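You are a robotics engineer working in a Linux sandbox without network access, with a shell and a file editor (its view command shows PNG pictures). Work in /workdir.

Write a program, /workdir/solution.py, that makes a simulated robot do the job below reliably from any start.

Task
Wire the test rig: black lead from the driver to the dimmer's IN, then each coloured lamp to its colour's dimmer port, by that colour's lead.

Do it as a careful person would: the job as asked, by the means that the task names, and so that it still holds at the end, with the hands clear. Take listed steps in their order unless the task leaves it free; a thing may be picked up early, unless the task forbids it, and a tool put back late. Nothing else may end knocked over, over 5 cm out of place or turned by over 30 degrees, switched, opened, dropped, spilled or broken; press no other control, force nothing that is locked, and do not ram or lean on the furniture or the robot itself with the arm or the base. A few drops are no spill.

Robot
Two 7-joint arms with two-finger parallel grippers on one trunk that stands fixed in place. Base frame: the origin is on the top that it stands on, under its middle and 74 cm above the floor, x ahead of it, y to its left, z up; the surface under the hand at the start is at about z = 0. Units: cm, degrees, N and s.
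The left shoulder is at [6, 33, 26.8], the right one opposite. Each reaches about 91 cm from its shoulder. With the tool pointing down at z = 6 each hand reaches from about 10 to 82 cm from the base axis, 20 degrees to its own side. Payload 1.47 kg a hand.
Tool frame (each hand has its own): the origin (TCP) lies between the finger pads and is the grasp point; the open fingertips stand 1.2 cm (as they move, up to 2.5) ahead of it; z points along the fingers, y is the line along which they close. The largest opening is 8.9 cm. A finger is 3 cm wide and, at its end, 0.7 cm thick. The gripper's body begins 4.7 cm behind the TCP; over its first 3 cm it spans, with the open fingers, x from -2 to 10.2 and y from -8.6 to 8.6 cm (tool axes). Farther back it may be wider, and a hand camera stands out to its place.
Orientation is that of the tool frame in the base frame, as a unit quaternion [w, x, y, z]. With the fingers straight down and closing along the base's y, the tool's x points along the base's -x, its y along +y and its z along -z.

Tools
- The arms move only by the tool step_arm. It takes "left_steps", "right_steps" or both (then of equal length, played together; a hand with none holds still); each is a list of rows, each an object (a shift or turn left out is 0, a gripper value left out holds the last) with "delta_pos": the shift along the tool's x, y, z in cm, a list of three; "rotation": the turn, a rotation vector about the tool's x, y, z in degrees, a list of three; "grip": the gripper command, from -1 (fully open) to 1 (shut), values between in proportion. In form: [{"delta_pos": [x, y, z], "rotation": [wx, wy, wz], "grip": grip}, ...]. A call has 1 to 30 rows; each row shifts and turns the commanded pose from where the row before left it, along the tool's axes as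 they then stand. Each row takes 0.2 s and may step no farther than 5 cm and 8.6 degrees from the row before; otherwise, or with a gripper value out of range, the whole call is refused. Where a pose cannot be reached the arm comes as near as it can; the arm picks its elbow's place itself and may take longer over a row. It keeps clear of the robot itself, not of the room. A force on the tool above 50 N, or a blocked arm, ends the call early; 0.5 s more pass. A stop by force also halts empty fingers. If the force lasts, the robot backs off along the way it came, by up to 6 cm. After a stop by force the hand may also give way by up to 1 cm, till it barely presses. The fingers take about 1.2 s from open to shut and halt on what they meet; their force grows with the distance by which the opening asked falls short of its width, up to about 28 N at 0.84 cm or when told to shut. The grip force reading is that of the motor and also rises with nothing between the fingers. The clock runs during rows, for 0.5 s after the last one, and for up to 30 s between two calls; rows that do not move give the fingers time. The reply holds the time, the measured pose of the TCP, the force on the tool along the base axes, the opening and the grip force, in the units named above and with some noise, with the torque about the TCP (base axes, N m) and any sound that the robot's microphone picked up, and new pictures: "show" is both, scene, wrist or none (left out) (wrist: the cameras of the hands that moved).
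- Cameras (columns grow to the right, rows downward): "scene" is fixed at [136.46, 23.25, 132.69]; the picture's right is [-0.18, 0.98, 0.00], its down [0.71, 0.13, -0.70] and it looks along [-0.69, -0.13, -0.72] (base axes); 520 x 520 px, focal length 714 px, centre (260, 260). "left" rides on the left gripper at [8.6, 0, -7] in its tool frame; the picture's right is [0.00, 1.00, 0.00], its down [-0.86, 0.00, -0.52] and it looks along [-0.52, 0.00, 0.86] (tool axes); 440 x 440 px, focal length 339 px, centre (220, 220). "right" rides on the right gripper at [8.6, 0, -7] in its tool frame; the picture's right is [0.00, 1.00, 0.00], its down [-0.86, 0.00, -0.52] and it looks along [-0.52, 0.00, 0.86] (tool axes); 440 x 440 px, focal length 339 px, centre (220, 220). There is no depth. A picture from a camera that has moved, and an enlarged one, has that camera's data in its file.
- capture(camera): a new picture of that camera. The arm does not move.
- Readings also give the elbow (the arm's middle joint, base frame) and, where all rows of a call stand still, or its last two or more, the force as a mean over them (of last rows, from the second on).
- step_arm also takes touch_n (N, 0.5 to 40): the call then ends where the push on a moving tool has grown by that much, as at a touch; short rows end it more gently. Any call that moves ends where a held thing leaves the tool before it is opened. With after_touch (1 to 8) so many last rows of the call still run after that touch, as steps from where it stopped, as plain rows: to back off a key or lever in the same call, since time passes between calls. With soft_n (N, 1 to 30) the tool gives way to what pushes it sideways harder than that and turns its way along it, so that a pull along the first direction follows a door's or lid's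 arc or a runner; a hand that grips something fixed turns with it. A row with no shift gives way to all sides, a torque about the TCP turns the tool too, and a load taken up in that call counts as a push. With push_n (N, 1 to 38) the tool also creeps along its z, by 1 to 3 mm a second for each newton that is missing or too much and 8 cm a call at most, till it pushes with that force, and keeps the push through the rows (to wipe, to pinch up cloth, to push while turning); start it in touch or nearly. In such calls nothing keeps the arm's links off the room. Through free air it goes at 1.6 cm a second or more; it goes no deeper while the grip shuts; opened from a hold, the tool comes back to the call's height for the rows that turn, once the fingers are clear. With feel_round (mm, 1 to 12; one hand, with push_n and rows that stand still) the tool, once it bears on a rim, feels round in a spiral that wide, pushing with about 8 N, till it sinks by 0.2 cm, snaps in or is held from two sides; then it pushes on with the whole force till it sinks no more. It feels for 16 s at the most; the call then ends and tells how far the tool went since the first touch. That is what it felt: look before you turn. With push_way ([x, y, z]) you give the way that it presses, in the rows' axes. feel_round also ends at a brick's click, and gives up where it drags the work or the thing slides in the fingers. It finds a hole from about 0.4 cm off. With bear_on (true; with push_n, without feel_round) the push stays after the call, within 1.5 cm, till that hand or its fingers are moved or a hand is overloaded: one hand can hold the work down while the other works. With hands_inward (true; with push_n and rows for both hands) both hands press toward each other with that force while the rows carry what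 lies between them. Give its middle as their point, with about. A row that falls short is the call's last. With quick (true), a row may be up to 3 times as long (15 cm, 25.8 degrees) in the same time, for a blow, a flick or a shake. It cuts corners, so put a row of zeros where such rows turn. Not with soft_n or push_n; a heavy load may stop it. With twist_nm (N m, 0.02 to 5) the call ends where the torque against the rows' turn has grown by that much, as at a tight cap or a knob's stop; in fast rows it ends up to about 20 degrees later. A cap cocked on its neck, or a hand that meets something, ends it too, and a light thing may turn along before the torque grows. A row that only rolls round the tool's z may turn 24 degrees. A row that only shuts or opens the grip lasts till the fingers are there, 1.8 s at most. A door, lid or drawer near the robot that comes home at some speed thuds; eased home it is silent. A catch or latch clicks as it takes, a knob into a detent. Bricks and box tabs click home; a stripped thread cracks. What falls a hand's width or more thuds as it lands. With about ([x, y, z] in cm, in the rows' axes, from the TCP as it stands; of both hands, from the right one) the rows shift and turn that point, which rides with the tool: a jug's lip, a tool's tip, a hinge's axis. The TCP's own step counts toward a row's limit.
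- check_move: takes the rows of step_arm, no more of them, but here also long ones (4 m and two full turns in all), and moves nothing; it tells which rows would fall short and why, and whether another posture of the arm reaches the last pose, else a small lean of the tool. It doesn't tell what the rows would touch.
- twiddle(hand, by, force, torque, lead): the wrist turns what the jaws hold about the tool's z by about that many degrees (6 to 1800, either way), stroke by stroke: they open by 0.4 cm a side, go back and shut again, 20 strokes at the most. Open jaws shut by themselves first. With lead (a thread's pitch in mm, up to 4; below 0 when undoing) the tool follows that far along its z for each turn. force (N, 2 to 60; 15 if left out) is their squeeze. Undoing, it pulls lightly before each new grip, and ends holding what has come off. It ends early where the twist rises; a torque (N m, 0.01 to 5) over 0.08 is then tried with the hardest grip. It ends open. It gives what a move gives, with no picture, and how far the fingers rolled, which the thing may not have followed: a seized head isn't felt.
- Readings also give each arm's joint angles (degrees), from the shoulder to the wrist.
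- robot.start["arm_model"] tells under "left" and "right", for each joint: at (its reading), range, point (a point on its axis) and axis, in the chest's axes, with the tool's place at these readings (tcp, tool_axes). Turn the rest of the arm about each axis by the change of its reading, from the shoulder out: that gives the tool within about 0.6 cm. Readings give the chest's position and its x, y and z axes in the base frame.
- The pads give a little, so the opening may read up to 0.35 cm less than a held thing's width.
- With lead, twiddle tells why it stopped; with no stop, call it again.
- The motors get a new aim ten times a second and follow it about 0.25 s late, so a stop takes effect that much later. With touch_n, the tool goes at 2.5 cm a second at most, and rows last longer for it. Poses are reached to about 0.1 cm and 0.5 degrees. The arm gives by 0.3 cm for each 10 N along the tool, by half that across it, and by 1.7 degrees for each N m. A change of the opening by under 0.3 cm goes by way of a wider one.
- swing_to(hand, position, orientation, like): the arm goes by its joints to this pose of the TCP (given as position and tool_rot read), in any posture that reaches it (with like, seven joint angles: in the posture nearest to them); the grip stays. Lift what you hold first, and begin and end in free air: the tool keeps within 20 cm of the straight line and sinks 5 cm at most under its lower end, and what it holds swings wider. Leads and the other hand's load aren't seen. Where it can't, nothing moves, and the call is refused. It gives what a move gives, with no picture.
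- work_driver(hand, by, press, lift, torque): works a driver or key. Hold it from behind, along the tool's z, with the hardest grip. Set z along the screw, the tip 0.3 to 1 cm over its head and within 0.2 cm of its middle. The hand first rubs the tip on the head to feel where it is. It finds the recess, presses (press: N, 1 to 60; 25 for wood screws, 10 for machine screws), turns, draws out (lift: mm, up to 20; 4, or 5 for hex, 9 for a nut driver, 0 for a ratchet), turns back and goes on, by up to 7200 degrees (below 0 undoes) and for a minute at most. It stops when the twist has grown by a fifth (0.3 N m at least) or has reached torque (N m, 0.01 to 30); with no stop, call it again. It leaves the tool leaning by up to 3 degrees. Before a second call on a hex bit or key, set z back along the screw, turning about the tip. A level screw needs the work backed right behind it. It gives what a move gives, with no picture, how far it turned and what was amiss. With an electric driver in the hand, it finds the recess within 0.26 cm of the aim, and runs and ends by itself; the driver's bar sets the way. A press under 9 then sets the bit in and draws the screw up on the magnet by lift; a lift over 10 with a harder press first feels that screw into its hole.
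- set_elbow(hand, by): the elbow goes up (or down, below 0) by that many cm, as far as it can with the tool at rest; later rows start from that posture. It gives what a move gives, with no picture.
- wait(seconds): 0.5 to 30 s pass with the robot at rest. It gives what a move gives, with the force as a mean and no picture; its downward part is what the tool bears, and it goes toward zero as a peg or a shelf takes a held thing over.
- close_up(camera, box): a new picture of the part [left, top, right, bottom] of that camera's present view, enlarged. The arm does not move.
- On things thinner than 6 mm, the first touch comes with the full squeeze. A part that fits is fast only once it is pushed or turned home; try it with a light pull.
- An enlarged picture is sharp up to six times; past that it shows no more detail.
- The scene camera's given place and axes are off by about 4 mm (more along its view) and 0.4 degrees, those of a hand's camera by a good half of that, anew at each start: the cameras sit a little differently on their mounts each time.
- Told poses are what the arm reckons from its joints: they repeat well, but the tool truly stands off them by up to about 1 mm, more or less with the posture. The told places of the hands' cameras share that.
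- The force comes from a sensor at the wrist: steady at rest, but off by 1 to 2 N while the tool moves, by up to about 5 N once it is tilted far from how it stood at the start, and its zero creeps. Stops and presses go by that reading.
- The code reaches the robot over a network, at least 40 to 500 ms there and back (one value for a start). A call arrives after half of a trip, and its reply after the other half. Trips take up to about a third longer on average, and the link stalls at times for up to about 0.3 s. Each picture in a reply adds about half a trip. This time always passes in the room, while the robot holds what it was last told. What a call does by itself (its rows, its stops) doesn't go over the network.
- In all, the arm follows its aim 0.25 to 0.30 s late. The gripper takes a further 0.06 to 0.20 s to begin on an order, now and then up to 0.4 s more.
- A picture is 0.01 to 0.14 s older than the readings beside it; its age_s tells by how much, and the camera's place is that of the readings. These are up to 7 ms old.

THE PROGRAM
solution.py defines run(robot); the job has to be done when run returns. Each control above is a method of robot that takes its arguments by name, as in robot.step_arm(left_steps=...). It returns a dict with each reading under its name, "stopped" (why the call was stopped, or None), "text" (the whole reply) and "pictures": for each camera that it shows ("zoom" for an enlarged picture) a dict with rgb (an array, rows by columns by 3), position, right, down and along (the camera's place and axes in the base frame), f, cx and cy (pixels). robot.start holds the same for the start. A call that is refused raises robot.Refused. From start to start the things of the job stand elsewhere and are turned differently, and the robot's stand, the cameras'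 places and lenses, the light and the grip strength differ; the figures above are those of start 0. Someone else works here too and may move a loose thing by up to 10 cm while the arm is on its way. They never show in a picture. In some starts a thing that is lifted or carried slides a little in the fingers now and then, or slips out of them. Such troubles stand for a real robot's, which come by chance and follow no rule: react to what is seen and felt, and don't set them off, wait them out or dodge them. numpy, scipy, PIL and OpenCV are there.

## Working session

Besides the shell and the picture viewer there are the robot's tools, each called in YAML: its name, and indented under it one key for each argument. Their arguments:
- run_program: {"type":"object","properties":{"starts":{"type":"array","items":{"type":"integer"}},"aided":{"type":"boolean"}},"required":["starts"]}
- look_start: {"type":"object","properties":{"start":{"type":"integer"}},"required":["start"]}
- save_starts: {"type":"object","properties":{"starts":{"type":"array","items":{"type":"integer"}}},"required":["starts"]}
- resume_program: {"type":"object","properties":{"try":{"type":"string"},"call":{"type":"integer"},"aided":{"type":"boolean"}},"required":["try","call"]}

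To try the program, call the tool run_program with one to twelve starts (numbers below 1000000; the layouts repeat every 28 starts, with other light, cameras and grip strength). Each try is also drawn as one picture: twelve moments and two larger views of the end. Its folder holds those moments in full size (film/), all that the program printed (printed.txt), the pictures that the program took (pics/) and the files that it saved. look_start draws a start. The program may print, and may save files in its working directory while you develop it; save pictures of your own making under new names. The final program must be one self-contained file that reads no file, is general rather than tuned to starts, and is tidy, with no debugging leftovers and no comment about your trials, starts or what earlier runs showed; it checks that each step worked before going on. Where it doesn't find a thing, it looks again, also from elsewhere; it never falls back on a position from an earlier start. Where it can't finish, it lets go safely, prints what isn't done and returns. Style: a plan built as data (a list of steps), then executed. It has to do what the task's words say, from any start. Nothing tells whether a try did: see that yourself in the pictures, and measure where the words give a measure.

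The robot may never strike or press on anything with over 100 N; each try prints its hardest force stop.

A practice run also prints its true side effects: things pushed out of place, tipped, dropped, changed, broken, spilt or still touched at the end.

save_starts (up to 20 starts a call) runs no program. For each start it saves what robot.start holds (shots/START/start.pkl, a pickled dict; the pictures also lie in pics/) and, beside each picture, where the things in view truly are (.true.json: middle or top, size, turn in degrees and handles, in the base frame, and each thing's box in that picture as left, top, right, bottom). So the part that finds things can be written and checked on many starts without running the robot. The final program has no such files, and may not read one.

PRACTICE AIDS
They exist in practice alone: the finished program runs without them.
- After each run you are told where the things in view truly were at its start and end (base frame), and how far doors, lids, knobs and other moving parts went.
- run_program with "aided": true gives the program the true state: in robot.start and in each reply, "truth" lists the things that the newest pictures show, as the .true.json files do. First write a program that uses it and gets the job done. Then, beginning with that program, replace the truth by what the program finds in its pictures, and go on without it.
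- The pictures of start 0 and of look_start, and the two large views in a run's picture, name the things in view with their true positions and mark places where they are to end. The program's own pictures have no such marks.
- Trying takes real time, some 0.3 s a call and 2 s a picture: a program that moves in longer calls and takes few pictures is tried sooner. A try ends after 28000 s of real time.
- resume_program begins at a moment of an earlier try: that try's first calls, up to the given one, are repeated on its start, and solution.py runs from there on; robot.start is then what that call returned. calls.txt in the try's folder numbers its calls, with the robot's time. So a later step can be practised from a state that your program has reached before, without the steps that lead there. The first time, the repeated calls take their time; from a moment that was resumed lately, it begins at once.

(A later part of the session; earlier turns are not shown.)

```bash
cd /workdir; cat > lib0.py <<'E'
import numpy as np, cv2, pickle
from scipy.spatial.transform import Rotation as Rot
def q2R(q): return Rot.from_quat([q[1],q[2],q[3],q[0]]).as_matrix()
def R2q(R):
    q=Rot.from_matrix(R).as_quat(); return [float(q[3]),float(q[0]),float(q[1]),float(q[2])]
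def down(yaw,tilt=0.0):
    "tool x along base direction yaw; tilt>0 leans the fingers toward tool -x"
    return Rot.from_euler('z',yaw,degrees=True).as_matrix()@np.diag([1.,-1,-1])@Rot.from_euler('y',-tilt,degrees=True).as_matrix()
class B:
    def __init__(s,robot):
        s.r=robot; s.last=robot.start; s.log=[]
    def note(s,rep,tag=''):
        if 'left_position' in rep: s.last=rep
        s.log.append((tag,rep)); return rep
    def pose(s,h): return np.array(s.last[h+'_position']),q2R(s.last[h+'_tool_rot'])
    def rows(s,h,p,R,step=4.0,ang=8.0,grip=None):
        p0,R0=s.pose(h); p=np.array(p,float)
        rv=Rot.from_matrix(R0.T@R).as_rotvec()
        n=int(max(1,np.ceil(np.linalg.norm(p-p0)/step),np.ceil(np.degrees(np.linalg.norm(rv))/ang)))
        out=[];Rc=R0
        for i in range(n):
            row={'delta_pos':(Rc.T@(p-p0)/n).tolist(),'rotation':np.degrees(rv/n).tolist()}
            if grip is not None: row['grip']=grip
            out.append(row); Rc=Rc@Rot.from_rotvec(rv/n).as_matrix()
        return out
    def go(s,h,p,R,step=4.0,ang=8.0,grip=None,**kw):
        rows=s.rows(h,p,R,step,ang,grip)
        for i in range(0,len(rows),30):
            rep=s.note(s.r.step_arm(**{h+'_steps':rows[i:i+30]},**kw),'go')
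        pp,RR=s.pose(h)
        print('go',h,np.round(p,2),'->',pp,'ang',round(np.degrees(Rot.from_matrix(RR.T@R).magnitude()),2),rep['stopped'],'t',rep['time'],'F',rep[h+'_force'],'w',rep[h+'_gripper_width'],rep[h+'_joint angles'])
        return rep
    def pic(s,c,box=None,tag=''):
        rep=s.r.capture(camera=c) if box is None else s.r.close_up(camera=c,box=[int(b) for b in box])
        s.log.append((tag,rep)); return rep
    def save(s): pickle.dump(s.log,open('log.pkl','wb'))
E
cat lib0.py > solution.py; cat >> solution.py <<'E'
def run(robot):
    b=B(robot)
    r=b.pic('scene',[180,240,320,380]); print(r['text']); print({k:v for k,v in r['pictures']['zoom'].items() if k!='rgb'},r['pictures']['zoom']['rgb'].shape, list(r))
    r=b.pic('scene',[30,250,180,400])
    r=b.pic('scene',[30,250,480,400]); print({k:v for k,v in r['pictures']['zoom'].items() if k!='rgb'},r['pictures']['zoom']['rgb'].shape)
    for h,y in (('left',28),('right',-18)):
        try:
            r=b.note(robot.swing_to(hand=h,position=[32,y,20],orientation=R2q(down(0)))); print(r['text'])
        except robot.Refused as e: print('refused',e)
        r=b.pic(h); print(r['text'],list(r))
    b.go('right',[30,-20,10],down(0,20)); b.pic('right')
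    b.go('right',[30,5,12],down(0,20)); b.pic('right')
    b.pic('right',[110,110,330,330])
    b.go('right',[32,-19,12],down(90)); b.pic('right')
    b.go('right',[32,-19,5],down(90),grip=0.3); b.pic('right')
    b.pic('scene')
    print(robot.check_move(right_steps=[{'delta_pos':[0,0,-5],'rotation':[0,0,200]}])['text'])
    b.save()
E
```

```text
(no output)
```

run_program:
  starts: [1]
  aided: true

```text
start 1: the program ran to its end; ended at 18 s after 18 calls; force stops 0; side effects: none; picture: runs/003_start1/film.png
truly, at the start (base frame, cm): blue lead middle [43.2, 18.6, 0.2]; blue plug middle [46.6, -0.6, 0.7], turned -63.0 degrees; blue plug middle [39.8, 37.8, 0.7], turned 112.0 degrees; black lead middle [42.1, -1.0, 0.2]; black plug middle [44.4, -20.3, 0.7], turned -65.0 degrees; black plug middle [39.7, 18.4, 0.7], turned 114.0 degrees; yellow lead middle [36.0, 4.6, 0.2]; yellow plug middle [35.6, -21.4, 0.7], turned -90.0 degrees; yellow plug middle [36.2, 30.6, 0.7], turned 110.0 degrees; red lead middle [31.5, 7.0, 0.2]; red plug middle [32.1, -19.0, 0.7], turned -95.0 degrees; red plug middle [30.7, 33.0, 0.7], turned 89.0 degrees
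truly, at the end (base frame, cm): blue lead middle [43.2, 18.6, 0.2]; blue plug middle [46.6, -0.6, 0.7], turned -63.0 degrees; blue plug middle [39.8, 37.8, 0.7], turned 112.0 degrees; black lead middle [42.1, -1.0, 0.2]; black plug middle [44.4, -20.3, 0.7], turned -65.0 degrees; black plug middle [39.7, 18.4, 0.7], turned 114.0 degrees; yellow lead middle [36.0, 4.6, 0.2]; yellow plug middle [35.6, -21.4, 0.7], turned -90.0 degrees; yellow plug middle [36.2, 30.6, 0.7], turned 110.0 degrees; red lead middle [31.5, 7.0, 0.2]; red plug middle [32.1, -19.0, 0.7], turned -95.0 degrees; red plug middle [30.7, 33.0, 0.7], turned 89.0 degrees
: 1964.6, 'cx': 297.1, 'cy': 74.3, 'age_s': 0.084} (520, 520, 3) ['stopped', 'text', '3.71 times; it has an f, cx and cy of its own', 'truth', 'pictures']
{'position': array([96.24, 12.58, 64.75]), 'right': array([-0.0762,  0.9971,  0.    ]), 'down': array([ 0.5628,  0.043 , -0.8255]), 'along': array([-0.8231, -0.0629, -0.5645]), 'f': 611.2, 'cx': 265.8, 'cy': 219.6, 'age_s': 0.11} (520, 520, 3)
time: 3.9
left_position: [32.04, 27.97, 20.0]
left_tool_rot: [0.001, 1.0, 0.0, -0.001]
left_force: [-0.2, 0.1, 0.6]
left_ft_torque: [-0.03, -0.04, 0.0]
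left_gripper_width: 8.89
left_finger_force: 0.1
left_joint angles: [-37.9, -55.1, 40.8, 154.2, 33.6, 75.9, -20.8]
left_elbow: [-9.1, 16.9, 46.8]
right_position: [37.25, -12.21, 30.79]
right_tool_rot: [0.0, 0.001, 1.0, 0.001]
right_force: [-0.1, 0.1, 0.0]
right_ft_torque: [-0.02, -0.01, 0.0]
right_gripper_width: 8.89
right_finger_force: 0.0
right_joint angles: [52.1, -21.1, -15.6, 124.0, -5.6, 76.4, -141.0]
right_elbow: [3.51, -38.49, 55.99]
chest position: [0.01, -0.01, 26.79]
chest axes: [[1.0, 0.0, 0.0], [0.0, 1.0, 0.0], [0.0, 0.0, 1.0]]
taken ['stopped', 'text', 'taken', 'truth', 'pictures']
time: 7.7
left_position: [32.05, 27.97, 20.03]
left_tool_rot: [0.001, 1.0, -0.001, -0.001]
left_force: [-0.1, 0.4, 0.4]
left_ft_torque: [-0.06, -0.02, 0.0]
left_gripper_width: 8.89
left_finger_force: 0.0
left_joint angles: [-37.8, -55.0, 40.7, 154.2, 33.5, 75.9, -20.9]
left_elbow: [-9.08, 17.0, 46.89]
right_position: [32.01, -18.0, 19.98]
right_tool_rot: [-0.002, 1.0, -0.001, 0.0]
right_force: [-0.1, 0.1, -0.3]
right_ft_torque: [-0.02, 0.01, -0.01]
right_gripper_width: 8.89
right_finger_force: 0.1
right_joint angles: [-29.4, -52.7, 49.6, 148.5, 38.8, 75.7, -5.1]
right_elbow: [-10.59, -19.11, 47.3]
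chest position: [0.01, -0.01, 26.79]
chest axes: [[1.0, 0.0, 0.0], [0.0, 1.0, 0.0], [0.0, 0.0, 1.0]]
taken ['stopped', 'text', 'taken', 'truth', 'pictures']
go right [ 30 -20  10] -> [ 29.99 -20.02  10.04] ang 0.3 None t 9.2 F [0.0, 0.3, 0.1] w 8.89 [-46.5, -28.5, 68.6, 148.1, 33.5, 69.2, -4.8]
go right [30  5 12] -> [30.    4.99 12.01] ang 0.33 None t 11.5 F [0.2, 0.3, 0.1] w 8.89 [-67.5, -33.7, 109.2, 115.2, 45.6, 77.4, 20.5]
go right [ 32 -19  12] -> [ 32.05 -19.05  11.87] ang 0.46 None t 15.2 F [-0.1, 0.1, -0.2] w 8.89 [-11.9, -32.7, 42.3, 159.6, 29.1, 49.1, -84.2]
go right [ 32 -19   5] -> [ 32.01 -18.98   4.97] ang 0.24 None t 17.1 F [-0.1, 0.1, -0.1] w 3.13 [-16.9, -16.2, 50.7, 163.0, 26.2, 30.1, -80.5]
every row is in reach
```

```bash
cd /workdir; ls -R runs | head -80; head -c 1500 runs/003_start1/printed.txt; cat runs/003_start1/calls.txt
cat > lm.py <<'E'
import pickle,sys,numpy as np,cv2
def mont(ims,out,cols=3,size=None):
    size=size or 440
    ims=[cv2.resize(i,(size,size),interpolation=cv2.INTER_AREA) for i in ims]
    while len(ims)%cols: ims.append(ims[0]*0)
    cv2.imwrite(out,np.vstack([np.hstack(ims[i:i+cols]) for i in range(0,len(ims),cols)])[:,:,::-1])
def pics(run):
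    log=pickle.load(open(run+'/log.pkl','rb'))
    return [(t,p) for t,r in log for p in r.get('pictures',{}).values()]
if __name__=='__main__':
    P=pics(sys.argv[1]); print(len(P))
    idx=eval(sys.argv[2]) if len(sys.argv)>2 else range(len(P))
    ims=[]
    for i in idx:
        im=P[i][1]['rgb'].copy(); cv2.putText(im,f'{i} {P[i][0]}',(5,20),0,0.6,(255,0,255),2); ims.append(im)
    mont(ims,'v/a.png',int(sys.argv[3]) if len(sys.argv)>3 else 3,int(sys.argv[4]) if len(sys.argv)>4 else None)
E
python3 lm.py runs/003_start1 "[0,1,3,4,5,6,7,8,9]" 3 500
```

```text
runs:
003_start1

runs/003_start1:
calls.txt
film
film.png
log.pkl
pics
printed.txt
solution.py

runs/003_start1/film:
00_0s.png
01_0s.png
02_8s.png
03_8s.png
04_8s.png
05_15s.png
06_15s.png
07_18s.png
08_18s.png
09_18s.png
10_18s.png
11_18s.png

runs/003_start1/pics:
000_left.json
000_left.png
000_right.json
000_right.png
000_scene.json
000_scene.png
001_zoom.json
001_zoom.png
002_zoom.json
002_zoom.png
003_zoom.json
003_zoom.png
005_left.json
005_left.png
008_right.json
008_right.png
010_right.json
010_right.png
012_right.json
012_right.png
013_zoom.json
013_zoom.png
016_right.json
016_right.png
018_right.json
018_right.png
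019_scene.json
019_scene.png
3.71 times; it has an f, cx and cy of its own
{'position': array([96.24, 12.58, 64.75]), 'right': array([-0.0762,  0.9971,  0.    ]), 'down': array([ 0.5628,  0.043 , -0.8255]), 'along': array([-0.8231, -0.0629, -0.5645]), 'f': 1964.6, 'cx': 297.1, 'cy': 74.3, 'age_s': 0.084} (520, 520, 3) ['stopped', 'text', '3.71 times; it has an f, cx and cy of its own', 'truth', 'pictures']
{'position': array([96.24, 12.58, 64.75]), 'right': array([-0.0762,  0.9971,  0.    ]), 'down': array([ 0.5628,  0.043 , -0.8255]), 'along': array([-0.8231, -0.0629, -0.5645]), 'f': 611.2, 'cx': 265.8, 'cy': 219.6, 'age_s': 0.11} (520, 520, 3)
time: 3.9
left_position: [32.04, 27.97, 20.0]
left_tool_rot: [0.001, 1.0, 0.0, -0.001]
left_force: [-0.2, 0.1, 0.6]
left_ft_torque: [-0.03, -0.04, 0.0]
left_gripper_width: 8.89
left_finger_force: 0.1
left_joint angles: [-37.9, -55.1, 40.8, 154.2, 33.6, 75.9, -20.8]
left_elbow: [-9.1, 16.9, 46.8]
right_position: [37.25, -12.21, 30.79]
right_tool_rot: [0.0, 0.001, 1.0, 0.001]
right_force: [-0.1, 0.1, 0.0]
right_ft_torque: [-0.02, -0.01, 0.0]
right_gripper_width: 8.89
right_finger_force: 0.0
right_joint angles: [52.1, -21.1, -15.6, 124.0, -5.6, 76.4, -141.0]
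right_elbow: [3.51, -38.49, 55.99]
chest position: [0.01, -0.01, 26.79]
chest axes: [[1.0, 0.0, 0.0], [0.0, 1.0, 0.0], [0.0, 0.0, 1.0]]
taken ['stopped', 'text', 'taken', 'truth', 'pictures']
time: 7.7
left_position: [32.05, 27.97, 20.03]
left_tool_rot: [0.001, 1.0, -0.001, -0.001]
left_force: [-0.1, 0.4, 0.4]
l1 0.1 s close_up
2 0.4 s close_up
3 0.6 s close_up
4 3.9 s swing_to
5 4.1 s capture
6 7.7 s swing_to
7 7.8 s capture
8 9.2 s step_arm
9 9.4 s capture
10 11.5 s step_arm
11 11.8 s capture
12 12.1 s close_up
13 15.2 s step_arm
14 15.4 s capture
15 17.1 s step_arm
16 17.3 s capture
17 17.5 s capture
18 17.7 s check_move
11
```

View /workdir/v/a.png

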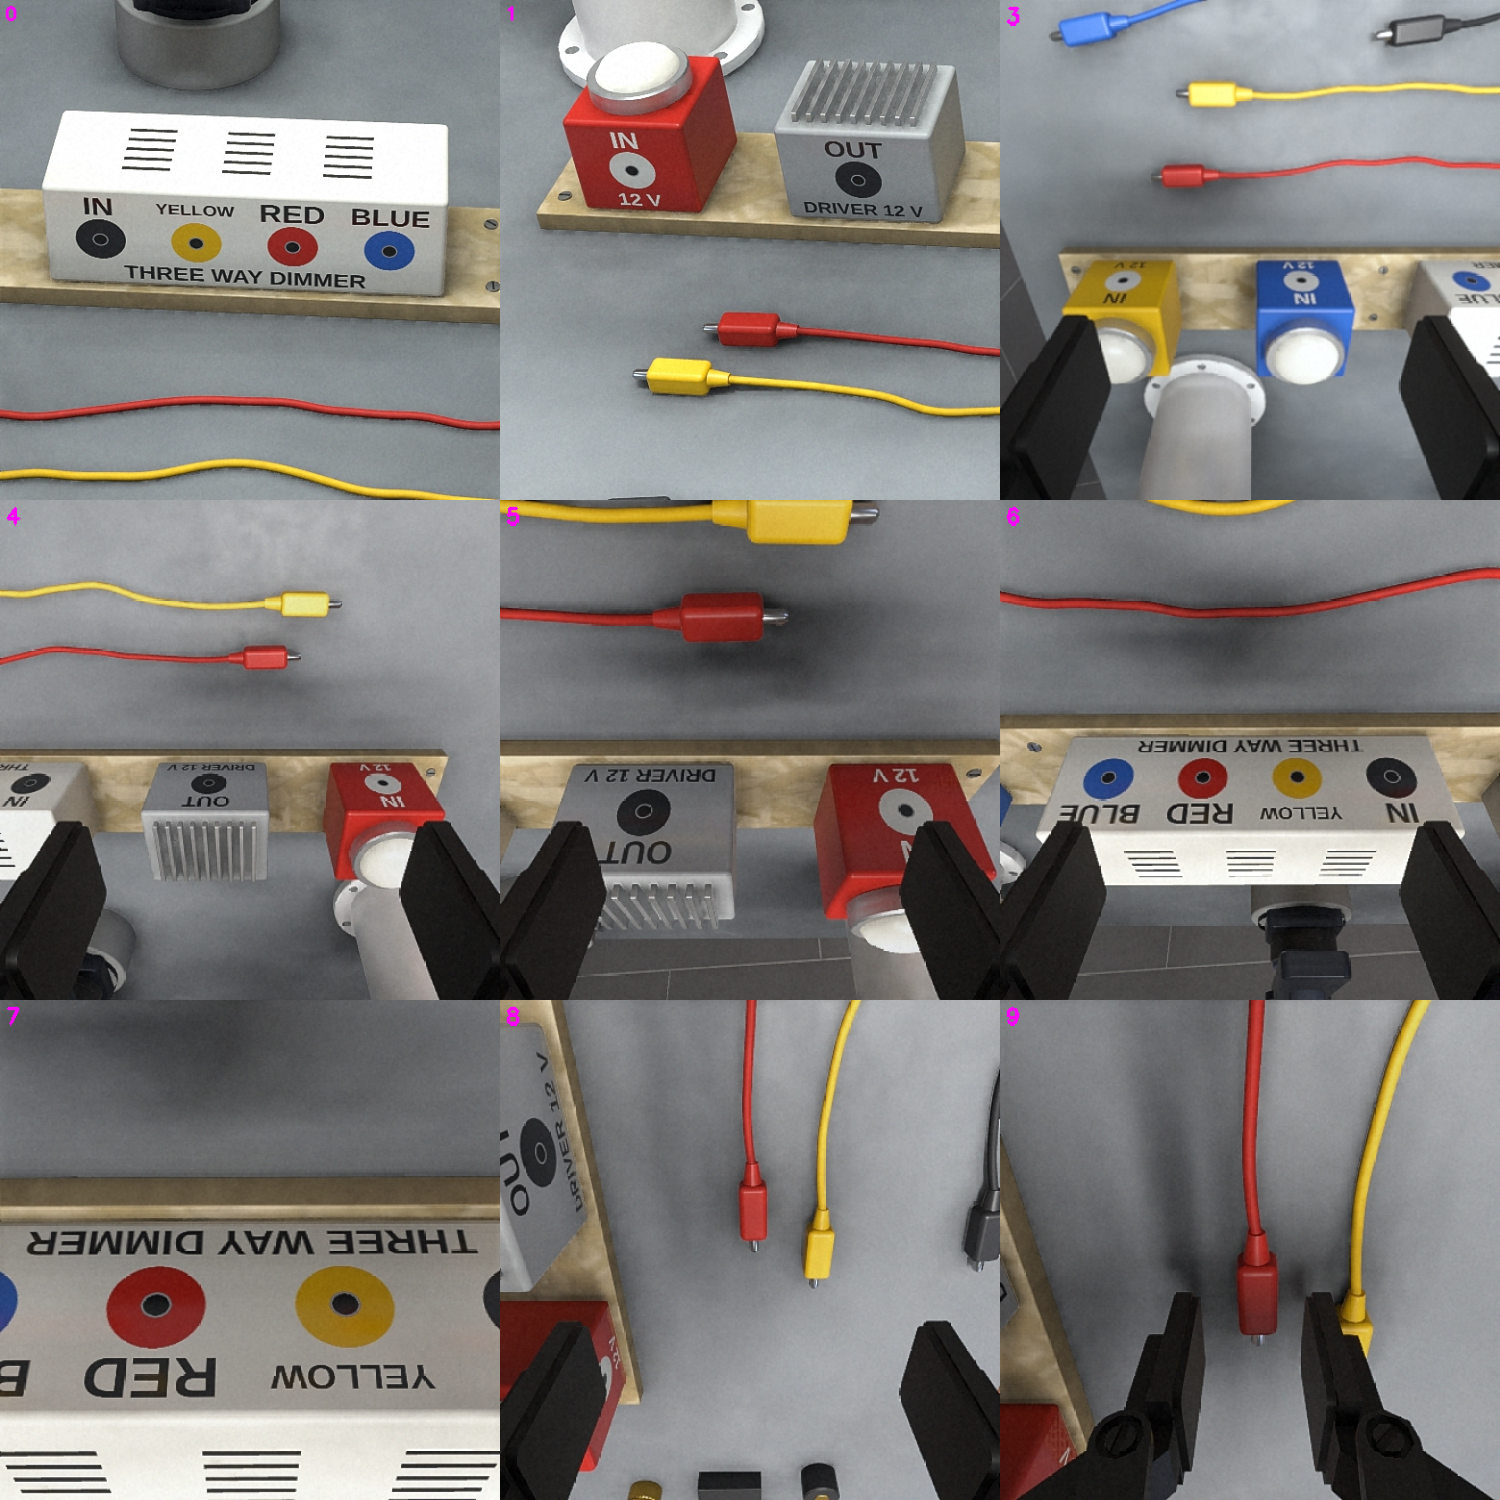

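```bash
cd /workdir; cat > tri.py <<'E'
from lm import *
P=[p for t,p in pics('runs/003_start1')]
def ray(p,u,v):
    d=p['along']+p['right']*(u-p['cx'])/p['f']+p['down']*(v-p['cy'])/p['f']; return p['position'],d/np.linalg.norm(d)
def tri(obs):
    A=0;b=0;rs=[]
    for i,u,v in obs:
        k=P[i]['rgb'].shape[0]/500
        o,d=ray(P[i],(u%500)*k,(v%500)*k); M=np.eye(3)-np.outer(d,d); A=A+M; b=b+M@o; rs.append((o,M))
    x=np.linalg.solve(A,b); return np.round(x,2),[round(np.linalg.norm(M@(x-o)),2) for o,M in rs]
print('IN',tri([(0,100,239),(6,1391,777),(4,30,783)]))
print('Y',tri([(0,196,243),(6,1297,777)]))
print('R',tri([(0,292,247),(6,1203,777)]))
print('B',tri([(0,389,251),(6,1108,778),(3,1471,281)]))
print('drv',tri([(1,858,180),(5,643,810),(4,209,783)]))
print('rl',tri([(1,632,171),(5,905,810),(4,383,783)]))
def onx(i,u,v,x):
    k=P[i]['rgb'].shape[0]/500
    o,d=ray(P[i],(u%500)*k,(v%500)*k); return np.round(o+d*(x-o[0])/d[0],2)
def onz(i,u,v,z):
    k=P[i]['rgb'].shape[0]/500
    o,d=ray(P[i],(u%500)*k,(v%500)*k); return np.round(o+d*(z-o[2])/d[2],2)
print(onz(3,1302,281,4),onz(3,1123,280,4))
print('board',onz(6,1250,714,0),onz(4,445,750,0))
print('top',tri([(0,44,188),(6,1466,832)]),tri([(0,447,207),(6,1037,832)]))
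print('plug',[onz(5,u,615,.7) for u in (653,680,763,789)])
E
python3 tri.py
cat > kin.py <<'E'
import pickle,numpy as np
from scipy.spatial.transform import Rotation as Rot
from scipy.optimize import least_squares
from lib0 import down
d=pickle.load(open('shots/1/start.pkl','rb'))
def fk(h,q,pts=False):
    m=d['arm_model'][h]; R=np.eye(3); t=np.zeros(3); out=[]
    for a,p,q0,qq in zip(m['axis'],m['point'],m['at'],q):
        Rj=Rot.from_rotvec(np.array(a)*np.radians(qq-q0)).as_matrix(); p=np.array(p)
        out.append(R@p+t+[0,0,26.8])
        t=t+R@(p-Rj@p); R=R@Rj
    r=(R@np.array(m['tcp'])+t+[0,0,26.8],R@np.array(m['tool_axes']).T)
    return r+(np.array(out),) if pts else r
def ik(h,p,R,q0):
    rg=np.array(d['arm_model'][h]['range'])
    def f(q):
        pp,RR=fk(h,q); return np.r_[pp-p,30*Rot.from_matrix(RR@R.T).as_rotvec(),0.0005*(q-q0)]
    r=least_squares(f,q0,bounds=(rg[:,0],rg[:,1])); return np.round(r.x),round(np.linalg.norm(r.fun[:6]),2)
if __name__=='__main__':
    print(fk('right',[-67.5,-33.7,109.2,115.2,45.6,77.4,20.5]))
    for tilt in (0,10,20):
      for h,y in (('left',40),('left',27),('left',10),('right',-27),('right',-15),('right',0)):
        print(tilt,h,y,ik(h,np.array([24,y,6]),down(0,tilt),np.array([0,-30,0,160,0,50,0.])))
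E
python3 kin.py
```

```text
IN (array([24.24, -2.19,  4.52]), [np.float64(0.21), np.float64(0.16), np.float64(0.05)])
Y (array([20.4 ,  2.06,  1.63]), [np.float64(0.03), np.float64(0.03)])
R (array([23.45,  7.42,  3.96]), [np.float64(0.22), np.float64(0.22)])
B (array([24.45, 12.14,  4.74]), [np.float64(0.28), np.float64(0.23), np.float64(0.06)])
drv (array([ 24.2 , -15.01,   4.39]), [np.float64(0.18), np.float64(0.16), np.float64(0.03)])
rl (array([ 24.08, -27.62,   4.24]), [np.float64(0.1), np.float64(0.06), np.float64(0.04)])
[23.99 24.06  4.  ] [24.1  37.21  4.  ]
board [24.45  4.99 -0.  ] [ 24.37 -33.87   0.  ]
top (array([24.01, -4.95,  7.46]), [np.float64(0.18), np.float64(0.18)]) (array([23.87, 14.97,  7.34]), [np.float64(0.18), np.float64(0.18)])
plug [array([ 32.44, -16.45,   0.7 ]), array([ 32.44, -17.46,   0.7 ]), array([ 32.45, -20.55,   0.7 ]), array([ 32.45, -21.51,   0.7 ])]
(array([29.98787473,  4.98934918, 12.03096695]), array([[ 0.93965098, -0.00250529, -0.34212838],
       [-0.00390513, -0.99999007, -0.00340409],
       [-0.34211873,  0.00453443, -0.93964844]]))
0 left 40 (array([  3., -49., -40., 181., -41.,  49.,   4.]), np.float64(0.0))
0 left 27 (array([ -9., -54.,  46., 181.,  47.,  53., -10.]), np.float64(0.0))
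0 left 10 (array([ 24., -16.,  32., 164.,  17.,  31.,  40.]), np.float64(0.0))
0 right -27 (array([ -9., -53.,  46., 181.,  47.,  53., -10.]), np.float64(0.0))
0 right -15 (array([ 25., -25.,  25., 171.,  19.,  33.,  32.]), np.float64(0.0))
0 right 0 (array([ 32.,   1.,  30., 148.,  -1.,  31.,  62.]), np.float64(0.0))
10 left 40 (array([-12., -31.,  -8., 175., -10.,  46., -11.]), np.float64(0.0))
10 left 27 (array([ 11., -32.,   7., 175.,   9.,  47.,  10.]), np.float64(0.0))
10 left 10 (array([ 23., -11.,  26., 158.,  19.,  40.,  33.]), np.float64(0.0))
10 right -27 (array([ 11., -32.,   7., 175.,   9.,  47.,  10.]), np.float64(0.0))
10 right -15 (array([ 22., -18.,  21., 165.,  20.,  42.,  26.]), np.float64(0.0))
10 right 0 (array([ 31.,   4.,  27., 143.,  10.,  39.,  49.]), np.float64(0.0))
20 left 40 (array([ -9., -20.,  -7., 167., -10.,  53.,  -9.]), np.float64(0.0))
20 left 27 (array([  8., -21.,   6., 167.,   9.,  53.,   7.]), np.float64(0.0))
20 left 10 (array([ 22.,  -4.,  22., 152.,  20.,  49.,  28.]), np.float64(0.0))
20 right -27 (array([  8., -21.,   6., 167.,   9.,  53.,   7.]), np.float64(0.0))
20 right -15 (array([ 19., -10.,  18., 158.,  20.,  50.,  21.]), np.float64(0.0))
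20 right 0 (array([ 30.,   9.,  24., 138.,  17.,  48.,  41.]), np.float64(0.0))
```

```bash
cd /workdir; cat lib0.py > solution.py; cat >> solution.py <<'E'
def G(w): return 1-2*w/8.9
def short(r): return [l for l in r['text'].split('\n') if not l.startswith(('left_','chest','right_el','right_jo'))]
def run(robot):
    b=B(robot)
    for h,y in (('left',28),('right',-18)):
        r=b.note(robot.swing_to(hand=h,position=[36,y,15],orientation=R2q(down(0)),like=[0,-30,0,150,0,60,0])); print(r[h+'_joint angles'])
    for h,y in (('left',33),('right',-33)):
      for x in (22,24,26):
        for yaw,tilt in ((0,0),(0,10),(0,20),(90,10),(-90,10)):
            rows=b.rows(h,[x,y,6 if yaw==0 else 2.8],down(yaw,tilt),100,360)
            print(h,x,yaw,tilt,robot.check_move(**{h+'_steps':rows})['text'])
      break
    h='right'
    for w in (1.4,2.6,4.0):
        b.go(h,[40,-30,4],down(90),grip=G(w))
        r=b.go(h,[40,-30,1.5],down(90),step=0.1,touch_n=3)
    b.go(h,[40,-30,6],down(90),grip=G(2.8))
    R=down(90,10)
    tip=np.array([32.15,-18.5,0.45])
    p=tip-2.45*R[:,2]
    b.go(h,p+[0,0,5],R); b.pic(h)
    b.go(h,p,R,step=1.5); b.pic(h)
    r=b.note(robot.step_arm(right_steps=[{'grip':1}])); print(short(r)); b.pic(h)
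    b.go(h,p+[0,0,5],R); b.pic(h,[140,240,300,400])
    b.go(h,[29.5,-27.6,p[2]+3.6],down(0,10)); b.pic(h); r=b.pic(h,[120,240,320,440]);print([t for t in r['truth'] if 'red' in t['name']])
    r=b.pic('scene',[20,250,160,390])
    b.save()
E
```

```text
(no output)
```

run_program:
  starts: [1]
  aided: true

```text
start 1: the program ran to its end; ended at 40 s after 36 calls; force stops 0; side effects: tr red lead a is still touched; picture: runs/004_start1/film.png
truly, at the start (base frame, cm): blue lead middle [43.2, 18.6, 0.2]; blue plug middle [46.6, -0.6, 0.7], turned -63.0 degrees; blue plug middle [39.8, 37.8, 0.7], turned 112.0 degrees; black lead middle [42.1, -1.0, 0.2]; black plug middle [44.4, -20.3, 0.7], turned -65.0 degrees; black plug middle [39.7, 18.4, 0.7], turned 114.0 degrees; yellow lead middle [36.0, 4.6, 0.2]; yellow plug middle [35.6, -21.4, 0.7], turned -90.0 degrees; yellow plug middle [36.2, 30.6, 0.7], turned 110.0 degrees; red lead middle [31.5, 7.0, 0.2]; red plug middle [32.1, -19.0, 0.7], turned -95.0 degrees; red plug middle [30.7, 33.0, 0.7], turned 89.0 degrees
truly, at the end (base frame, cm): blue lead middle [43.2, 18.6, 0.2]; blue plug middle [46.6, -0.6, 0.7], turned -63.0 degrees; blue plug middle [39.8, 37.8, 0.7], turned 112.0 degrees; black lead middle [42.1, -1.0, 0.2]; black plug middle [44.4, -20.3, 0.7], turned -65.0 degrees; black plug middle [39.7, 18.4, 0.7], turned 114.0 degrees; yellow lead middle [36.0, 4.6, 0.2]; yellow plug middle [35.6, -21.4, 0.7], turned -93.0 degrees; yellow plug middle [36.2, 30.6, 0.7], turned 112.0 degrees; red lead middle [35.3, -7.5, 1.1]; red plug middle [28.6, -27.6, 4.4], turned -26.0 degrees; red plug middle [32.2, 17.9, 0.7], turned 2.0 degrees
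the row's line, as far along as the tool got t 17.4 F [-0.2, 0.1, 0.1] w 1.4 [10.7, 2.0, -5.5, 155.4, 1.0, 22.6, -86.1]
go right [ 40 -30   4] -> [ 39.96 -29.96   4.01] ang 0.41 None t 18.8 F [0.0, 0.2, -0.1] w 2.59 [10.7, -1.3, -5.6, 155.6, -0.5, 25.5, -84.1]
go right [ 40.  -30.    1.5] -> [ 39.95 -29.98   2.54] ang 0.34 stopped in row 17 (right hand): the force on the tool changed by as much as was asked; the commanded pose now lies on the row's line, as far along as the tool got t 22.9 F [-0.1, 0.3, 0.4] w 2.63 [10.7, 1.9, -5.5, 155.7, 0.2, 22.3, -84.7]
go right [ 40 -30   4] -> [ 40.06 -30.06   4.02] ang 0.2 None t 24.3 F [-0.1, 0.1, -0.2] w 4.03 [10.5, -1.1, -5.6, 155.3, -0.5, 25.6, -84.9]
go right [ 40.  -30.    1.5] -> [ 40.04 -30.05   2.45] ang 0.2 stopped in row 18 (right hand): the force on the tool changed by as much as was asked; the commanded pose now lies on the row's line, as far along as the tool got t 28.5 F [0.1, 0.1, 0.0] w 4.03 [10.5, 2.2, -5.5, 155.5, 0.3, 22.2, -85.4]
go right [ 40 -30   6] -> [ 39.96 -29.98   5.98] ang 0.36 None t 29.9 F [0.0, 0.2, -0.3] w 2.84 [10.4, -5.1, -5.5, 155.1, -1.1, 30.0, -83.8]
go right [ 32.15 -18.07   7.86] -> [ 32.11 -18.1    7.94] ang 0.32 None t 31.6 F [0.0, 0.1, -0.4] w 2.81 [21.0, -12.9, 13.6, 157.2, -7.6, 41.4, -50.0]
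go right [ 32.15 -18.07   2.86] -> [ 32.25 -18.07   2.82] ang 0.08 None t 33.3 F [0.2, 0.2, -0.4] w 2.81 [18.7, -2.1, 14.4, 158.2, -15.8, 30.2, -42.9]
['time: 35.0', 'right_position: [32.23, -18.08, 2.83]', 'right_tool_rot: [0.062, 0.704, 0.704, -0.061]', 'right_force: [0.2, 0.2, -0.3]', 'right_mean force: [0.05, 0.25, -0.26]', 'right_ft_torque: [-0.04, 0.02, -0.02]', 'right_gripper_width: 1.4', 'right_finger_force: 27.3', "right joints allow a turn about the tool's z of: [220.0, -130.0]"]
go right [ 32.15 -18.07   7.86] -> [ 32.05 -18.02   7.85] ang 0.08 None t 36.4 F [0.2, 0.4, -0.6] w 1.4 [20.9, -13.0, 14.1, 157.4, -7.8, 41.0, -49.5]
go right [ 29.5  -27.6    6.46] -> [ 29.59 -27.64   6.51] ang 0.27 None t 39.7 F [0.2, 0.3, -0.4] w 1.4 [3.9, -19.2, 8.4, 165.0, 6.7, 44.1, 6.2]
[{'name': 'red lead', 'centre': [35.3, -7.5, 1.1], 'corners': [[32.6, 15.7, 0.7], [30.9, -27.6, 4.4], [35.1, -25.8, 3.3], [32.6, 15.7, 0.7]], 'top_z': 4.4}, {'name': 'red plug', 'centre': [28.6, -27.6, 4.4], 'size': [1.4, 1.4, 5.0], 'yaw': -26.0, 'tilt': 90, 'foot_top_z': [3.7, 5.1]}, {'name': 'red plug', 'centre': [32.2, 17.9, 0.7], 'size': [1.4, 1.4, 5.0], 'yaw': 2.0, 'tilt': 90, 'foot_top_z': [0.0, 1.4]}]
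```

```bash
cd /workdir; head -20 runs/004_start1/printed.txt | cut -c1-420; python3 lm.py runs/004_start1 "range(1,7)" 3 480
```

```text
[4.0, -27.3, 5.8, 156.3, 3.2, 50.8, 7.3]
[9.7, -20.6, 16.7, 150.4, 7.5, 49.8, 20.8]
left 22 0 0 left hand would fall short: row 1 (row 1: joint 4 at its end (1 is at the shoulder); short by 0.7 cm and 0.0 degrees; another posture of the arm reaches the last pose)
left 22 0 10 every row is in reach
left 22 0 20 every row is in reach
left 22 90 10 left hand would fall short: row 1 (row 1: the arm would meet the robot's body; short by 1.1 cm and 5.0 degrees; no clear posture reaches the last pose from here; it does with the tool turned by [0.0, 15.0, -3.0] degrees about the base axes)
left 22 -90 10 left hand would fall short: row 1 (row 1: joint 4 at its end (1 is at the shoulder); short by 0.8 cm and 3.0 degrees; no clear posture reaches the last pose from here; it does with the tool turned by [-11.0, 10.0, 2.0] degrees about the base axes)
left 24 0 0 every row is in reach
left 24 0 10 every row is in reach
left 24 0 20 every row is in reach
left 24 90 10 every row is in reach
left 24 -90 10 every row is in reach
left 26 0 0 every row is in reach
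left 26 0 10 every row is in reach
left 26 0 20 every row is in reach
left 26 90 10 every row is in reach
left 26 -90 10 every row is in reach
go right [ 40 -30   4] -> [ 40.08 -29.96   4.09] ang 0.55 None t 13.4 F [0.3, 0.2, 0.0] w 1.4 [10.7, -1.1, -5.7, 155.2, 0.3, 25.9, -85.8]
go right [ 40.  -30.    1.5] -> [ 40.08 -29.95   2.56] ang 0.36 stopped in row 17 (right hand): the force on the tool changed by as much as was asked; the commanded pose now lies on the row's line, as far along as the tool got t 17.4 F [-0.2, 0.1, 0.1] w 1.4 [10.7, 2.0, -5.5, 155.4, 1.0, 22.6, -86.1]
go right [ 40 -30   4] -> [ 39.96 -29.96   4.01] ang 0.41 None t 18.8 F [0.0, 0.2, -0.1] w 2.59 [10.7, -1.3, -5.6, 155.6, -0.5, 25.5, -84.1]
7
```

View /workdir/v/a.png

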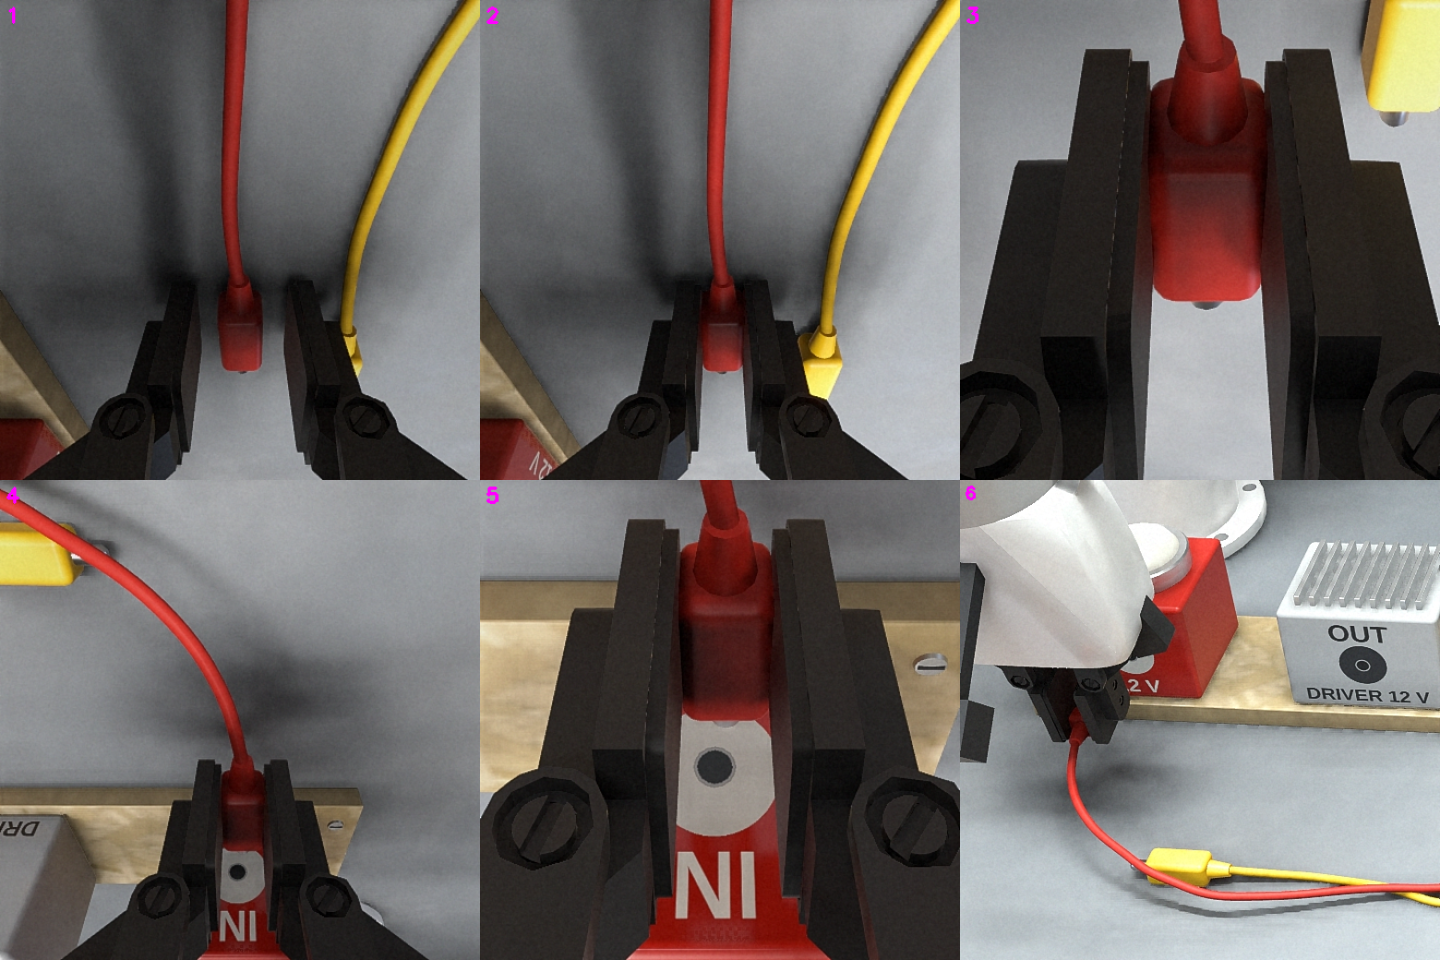

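```bash
cd /workdir; cat >> lib0.py <<'E'
def G(w): return 1-2*w/8.9
def short(r,h='right'):
    o='left' if h=='right' else 'right'
    return [l for l in r['text'].split('\n') if not l.startswith((o,'chest',h+'_el',h+'_jo',h+' jo'))]
E
cat lib0.py > solution.py; cat >> solution.py <<'E'
def run(robot):
    b=B(robot); h='right'; R=down(0,10)
    def tr():
        r=b.pic(h,[150,260,290,400]);print([t['centre']+t['foot_top_z']+[t['tilt']] for t in r['truth'] if 'red plug' in t['name']][0])
    b.go(h,[28.0,-27.52,6.45],R); b.go(h,[28.0,-27.52,6.45],R); tr()
    ax=R.T@np.array([-1,0,0])
    for i in range(12):
        r=b.note(robot.step_arm(right_steps=[{'delta_pos':(ax*0.17).tolist()},{},{}])); print(r['right_position'],r['right_force'],r['right_ft_torque'],r['stopped'],[ (k,r[k]) for k in r if 'sound' in k or 'hear' in k])
        if r['right_force'][0]>20: break
    print(short(r))
    tr()
    for i in range(10):
        r=b.note(robot.step_arm(right_steps=[{'delta_pos':(-ax*0.12).tolist()},{},{}])); print(r['right_position'],r['right_force'],r['right_ft_torque'],r['stopped'],[ (k,r[k]) for k in r if 'sound' in k or 'hear' in k])
    tr()
    b.save()
E
```

```text
(no output)
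```

resume_program:
  try: "runs/004_start1"
  call: 33
  aided: true

```text
start 1: the program ran to its end; ended at 71 s after 27 calls; force stops 0; side effects: tr red lead a is still touched; picture: runs/005_start1/film.png
truly, at the start (base frame, cm): blue lead middle [43.2, 18.6, 0.2]; blue plug middle [46.6, -0.6, 0.7], turned -63.0 degrees; blue plug middle [39.8, 37.8, 0.7], turned 112.0 degrees; black lead middle [42.1, -1.0, 0.2]; black plug middle [44.4, -20.3, 0.7], turned -65.0 degrees; black plug middle [39.7, 18.4, 0.7], turned 114.0 degrees; yellow lead middle [36.0, 4.6, 0.2]; yellow plug middle [35.6, -21.4, 0.7], turned -90.0 degrees; yellow plug middle [36.2, 30.6, 0.7], turned 110.0 degrees; red lead middle [31.5, 7.0, 0.2]; red plug middle [32.1, -19.0, 0.7], turned -95.0 degrees; red plug middle [30.7, 33.0, 0.7], turned 89.0 degrees
truly, at the end (base frame, cm): blue lead middle [43.2, 18.6, 0.2]; blue plug middle [46.6, -0.6, 0.7], turned -63.0 degrees; blue plug middle [39.8, 37.8, 0.7], turned 112.0 degrees; black lead middle [42.1, -1.0, 0.2]; black plug middle [44.4, -20.3, 0.7], turned -65.0 degrees; black plug middle [39.7, 18.4, 0.7], turned 114.0 degrees; yellow lead middle [36.0, 4.6, 0.2]; yellow plug middle [35.6, -21.4, 0.7], turned -12.0 degrees; yellow plug middle [36.2, 30.6, 0.7], turned 113.0 degrees; red lead middle [34.3, -7.8, 1.1]; red plug middle [25.8, -27.5, 4.2], turned -125.0 degrees; red plug middle [32.3, 17.7, 0.7], turned 3.0 degrees
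go right [ 28.   -27.52   6.45] -> [ 28.04 -27.51   6.4 ] ang 0.27 None t 40.6 F [0.2, 0.2, -0.5] w 1.4 [4.8, -22.6, 8.8, 167.9, 7.8, 44.6, 6.8]
go right [ 28.   -27.52   6.45] -> [ 27.91 -27.52   6.5 ] ang 0.33 None t 41.5 F [0.0, 0.3, -0.5] w 1.4 [4.9, -23.0, 8.7, 168.0, 7.9, 45.0, 6.8]
[26.9, -27.5, 4.4, 3.7, 5.1, 90]
[27.76, -27.53, 6.5] [0.1, 0.1, -0.6] [0.0, 0.02, 0.0] None []
[27.57, -27.55, 6.48] [0.1, 0.2, -0.5] [-0.03, 0.01, -0.01] None []
[27.47, -27.56, 6.49] [0.1, 0.2, -0.5] [-0.03, 0.0, 0.0] None []
[27.31, -27.55, 6.49] [2.1, 0.7, -1.0] [0.0, -0.05, -0.01] None []
[27.15, -27.48, 6.42] [3.6, 1.8, -3.5] [0.01, -0.17, -0.04] None []
[27.06, -27.45, 6.42] [5.2, 1.0, -4.9] [-0.01, -0.24, -0.01] None []
[26.96, -27.48, 6.43] [7.0, 0.8, -6.0] [0.0, -0.29, -0.01] None []
[26.89, -27.48, 6.46] [9.1, 0.6, -7.1] [-0.01, -0.37, 0.0] None []
[26.84, -27.48, 6.47] [10.4, 0.1, -5.9] [-0.01, -0.36, 0.01] None []
[26.49, -27.47, 6.43] [8.2, 1.3, -5.3] [-0.01, -0.27, -0.03] None [('heard', 'snap')]
[26.45, -27.47, 6.44] [10.9, 0.7, -8.4] [0.0, -0.35, -0.03] None []
[26.43, -27.49, 6.46] [15.3, 0.5, -10.9] [-0.01, -0.47, -0.02] None []
['time: 57.2', 'right_position: [26.43, -27.49, 6.46]', 'right_tool_rot: [-0.001, 0.997, 0.001, -0.073]', 'right_force: [15.3, 0.5, -10.9]', 'right_mean force: [15.3, 0.53, -10.84]', 'right_ft_torque: [-0.01, -0.47, -0.02]', 'right_gripper_width: 1.4', 'right_finger_force: 27.1']
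[25.5, -27.5, 4.3, 3.5, 5.1, 87]
[26.44, -27.49, 6.45] [12.2, 0.5, -7.4] [-0.02, -0.36, -0.01] None []
[26.45, -27.49, 6.44] [10.1, 0.3, -5.9] [0.0, -0.26, -0.02] None []
[26.45, -27.49, 6.43] [9.0, 0.8, -7.6] [0.01, -0.3, -0.02] None []
[26.47, -27.49, 6.41] [4.6, 0.9, -5.1] [0.02, -0.2, -0.01] None []
[26.48, -27.48, 6.4] [2.9, 1.0, -3.7] [0.03, -0.1, -0.01] None []
[26.49, -27.49, 6.38] [-1.3, 1.0, -2.4] [-0.01, 0.0, -0.01] None []
[26.5, -27.49, 6.37] [-4.1, 0.8, -1.8] [-0.02, 0.08, 0.0] None []
[26.52, -27.51, 6.35] [-6.7, 4.6, -0.5] [0.08, 0.17, -0.12] None []
[26.6, -27.5, 6.34] [-8.0, 4.4, 0.7] [0.06, 0.22, -0.12] None []
[26.72, -27.51, 6.34] [-8.1, 4.5, 0.7] [0.05, 0.22, -0.12] None []
[25.8, -27.5, 4.2, 3.5, 4.9, 90]
```

```bash
cd /workdir; cat >> lib0.py <<'E'
class C(B):
    def __init__(s,robot):
        B.__init__(s,robot); s.cmd={h:B.pose(s,h) for h in ('left','right')}
    def pose(s,h): return s.cmd[h]
    def sync(s,h): s.cmd[h]=B.pose(s,h)
    def go(s,h,p,R,step=4.0,ang=8.0,grip=None,tail=0,**kw):
        rows=s.rows(h,p,R,step,ang,grip)+[{}]*tail
        for i in range(0,len(rows),30):
            rep=s.note(s.r.step_arm(**{h+'_steps':rows[i:i+30]},**kw),'go')
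        s.cmd[h]=(np.array(p,float),R)
        if rep['stopped']: s.sync(h)
        pp,RR=B.pose(s,h)
        print('go',h,np.round(p,2),'err',np.round(pp-p,2),np.round(np.degrees(Rot.from_matrix(RR@R.T).as_rotvec()),2),rep['stopped'],'t',rep['time'],'F',rep[h+'_force'],'w',rep[h+'_gripper_width'],rep.get('heard'))
        return rep
E
cat lib0.py > solution.py; cat >> solution.py <<'E'
def run(robot):
    b=C(robot); h='right'; R=down(0,10)
    def tr():
        r=b.pic(h,[150,260,290,400]);print([t['centre']+t['foot_top_z']+[t['tilt']] for t in r['truth'] if 'red plug' in t['name']][0], r['right_position'] if 'right_position' in r else b.last['right_position'])
    p0=np.array([28,-27.5,6.35])
    b.go(h,p0,R);b.go(h,p0,R);b.go(h,p0,R,tail=4)
    b.go(h,p0+[0,0.1,0],R);b.go(h,p0+[0,0.2,0],R);b.go(h,p0+[0,0.1,0],R)
    b.go(h,p0+[2,2,2],R);b.go(h,p0,R);b.go(h,p0,R);b.go(h,p0+[2,-2,-1],R);b.go(h,p0,R);b.go(h,p0,R)
    ax=R.T@np.array([-1,0,0])
    for off,kw in (((0.15,0),dict(feel_round=4)),((0.3,0.1),dict(feel_round=5)),((0.15,0),dict(soft_n=1.5)),((0,-0.2),dict(soft_n=1.5))):
        b.go(h,p0+[0,*off],R);tr()
        r=b.note(robot.step_arm(right_steps=[{}]*10,push_n=16,push_way=ax.tolist(),**kw)); print(off,kw,short(r),r['stopped'])
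        tr(); b.sync(h)
        b.go(h,b.cmd[h][0]+[1.8,0,0],R,step=0.3)
    b.save()
E
```

```text
(no output)
```

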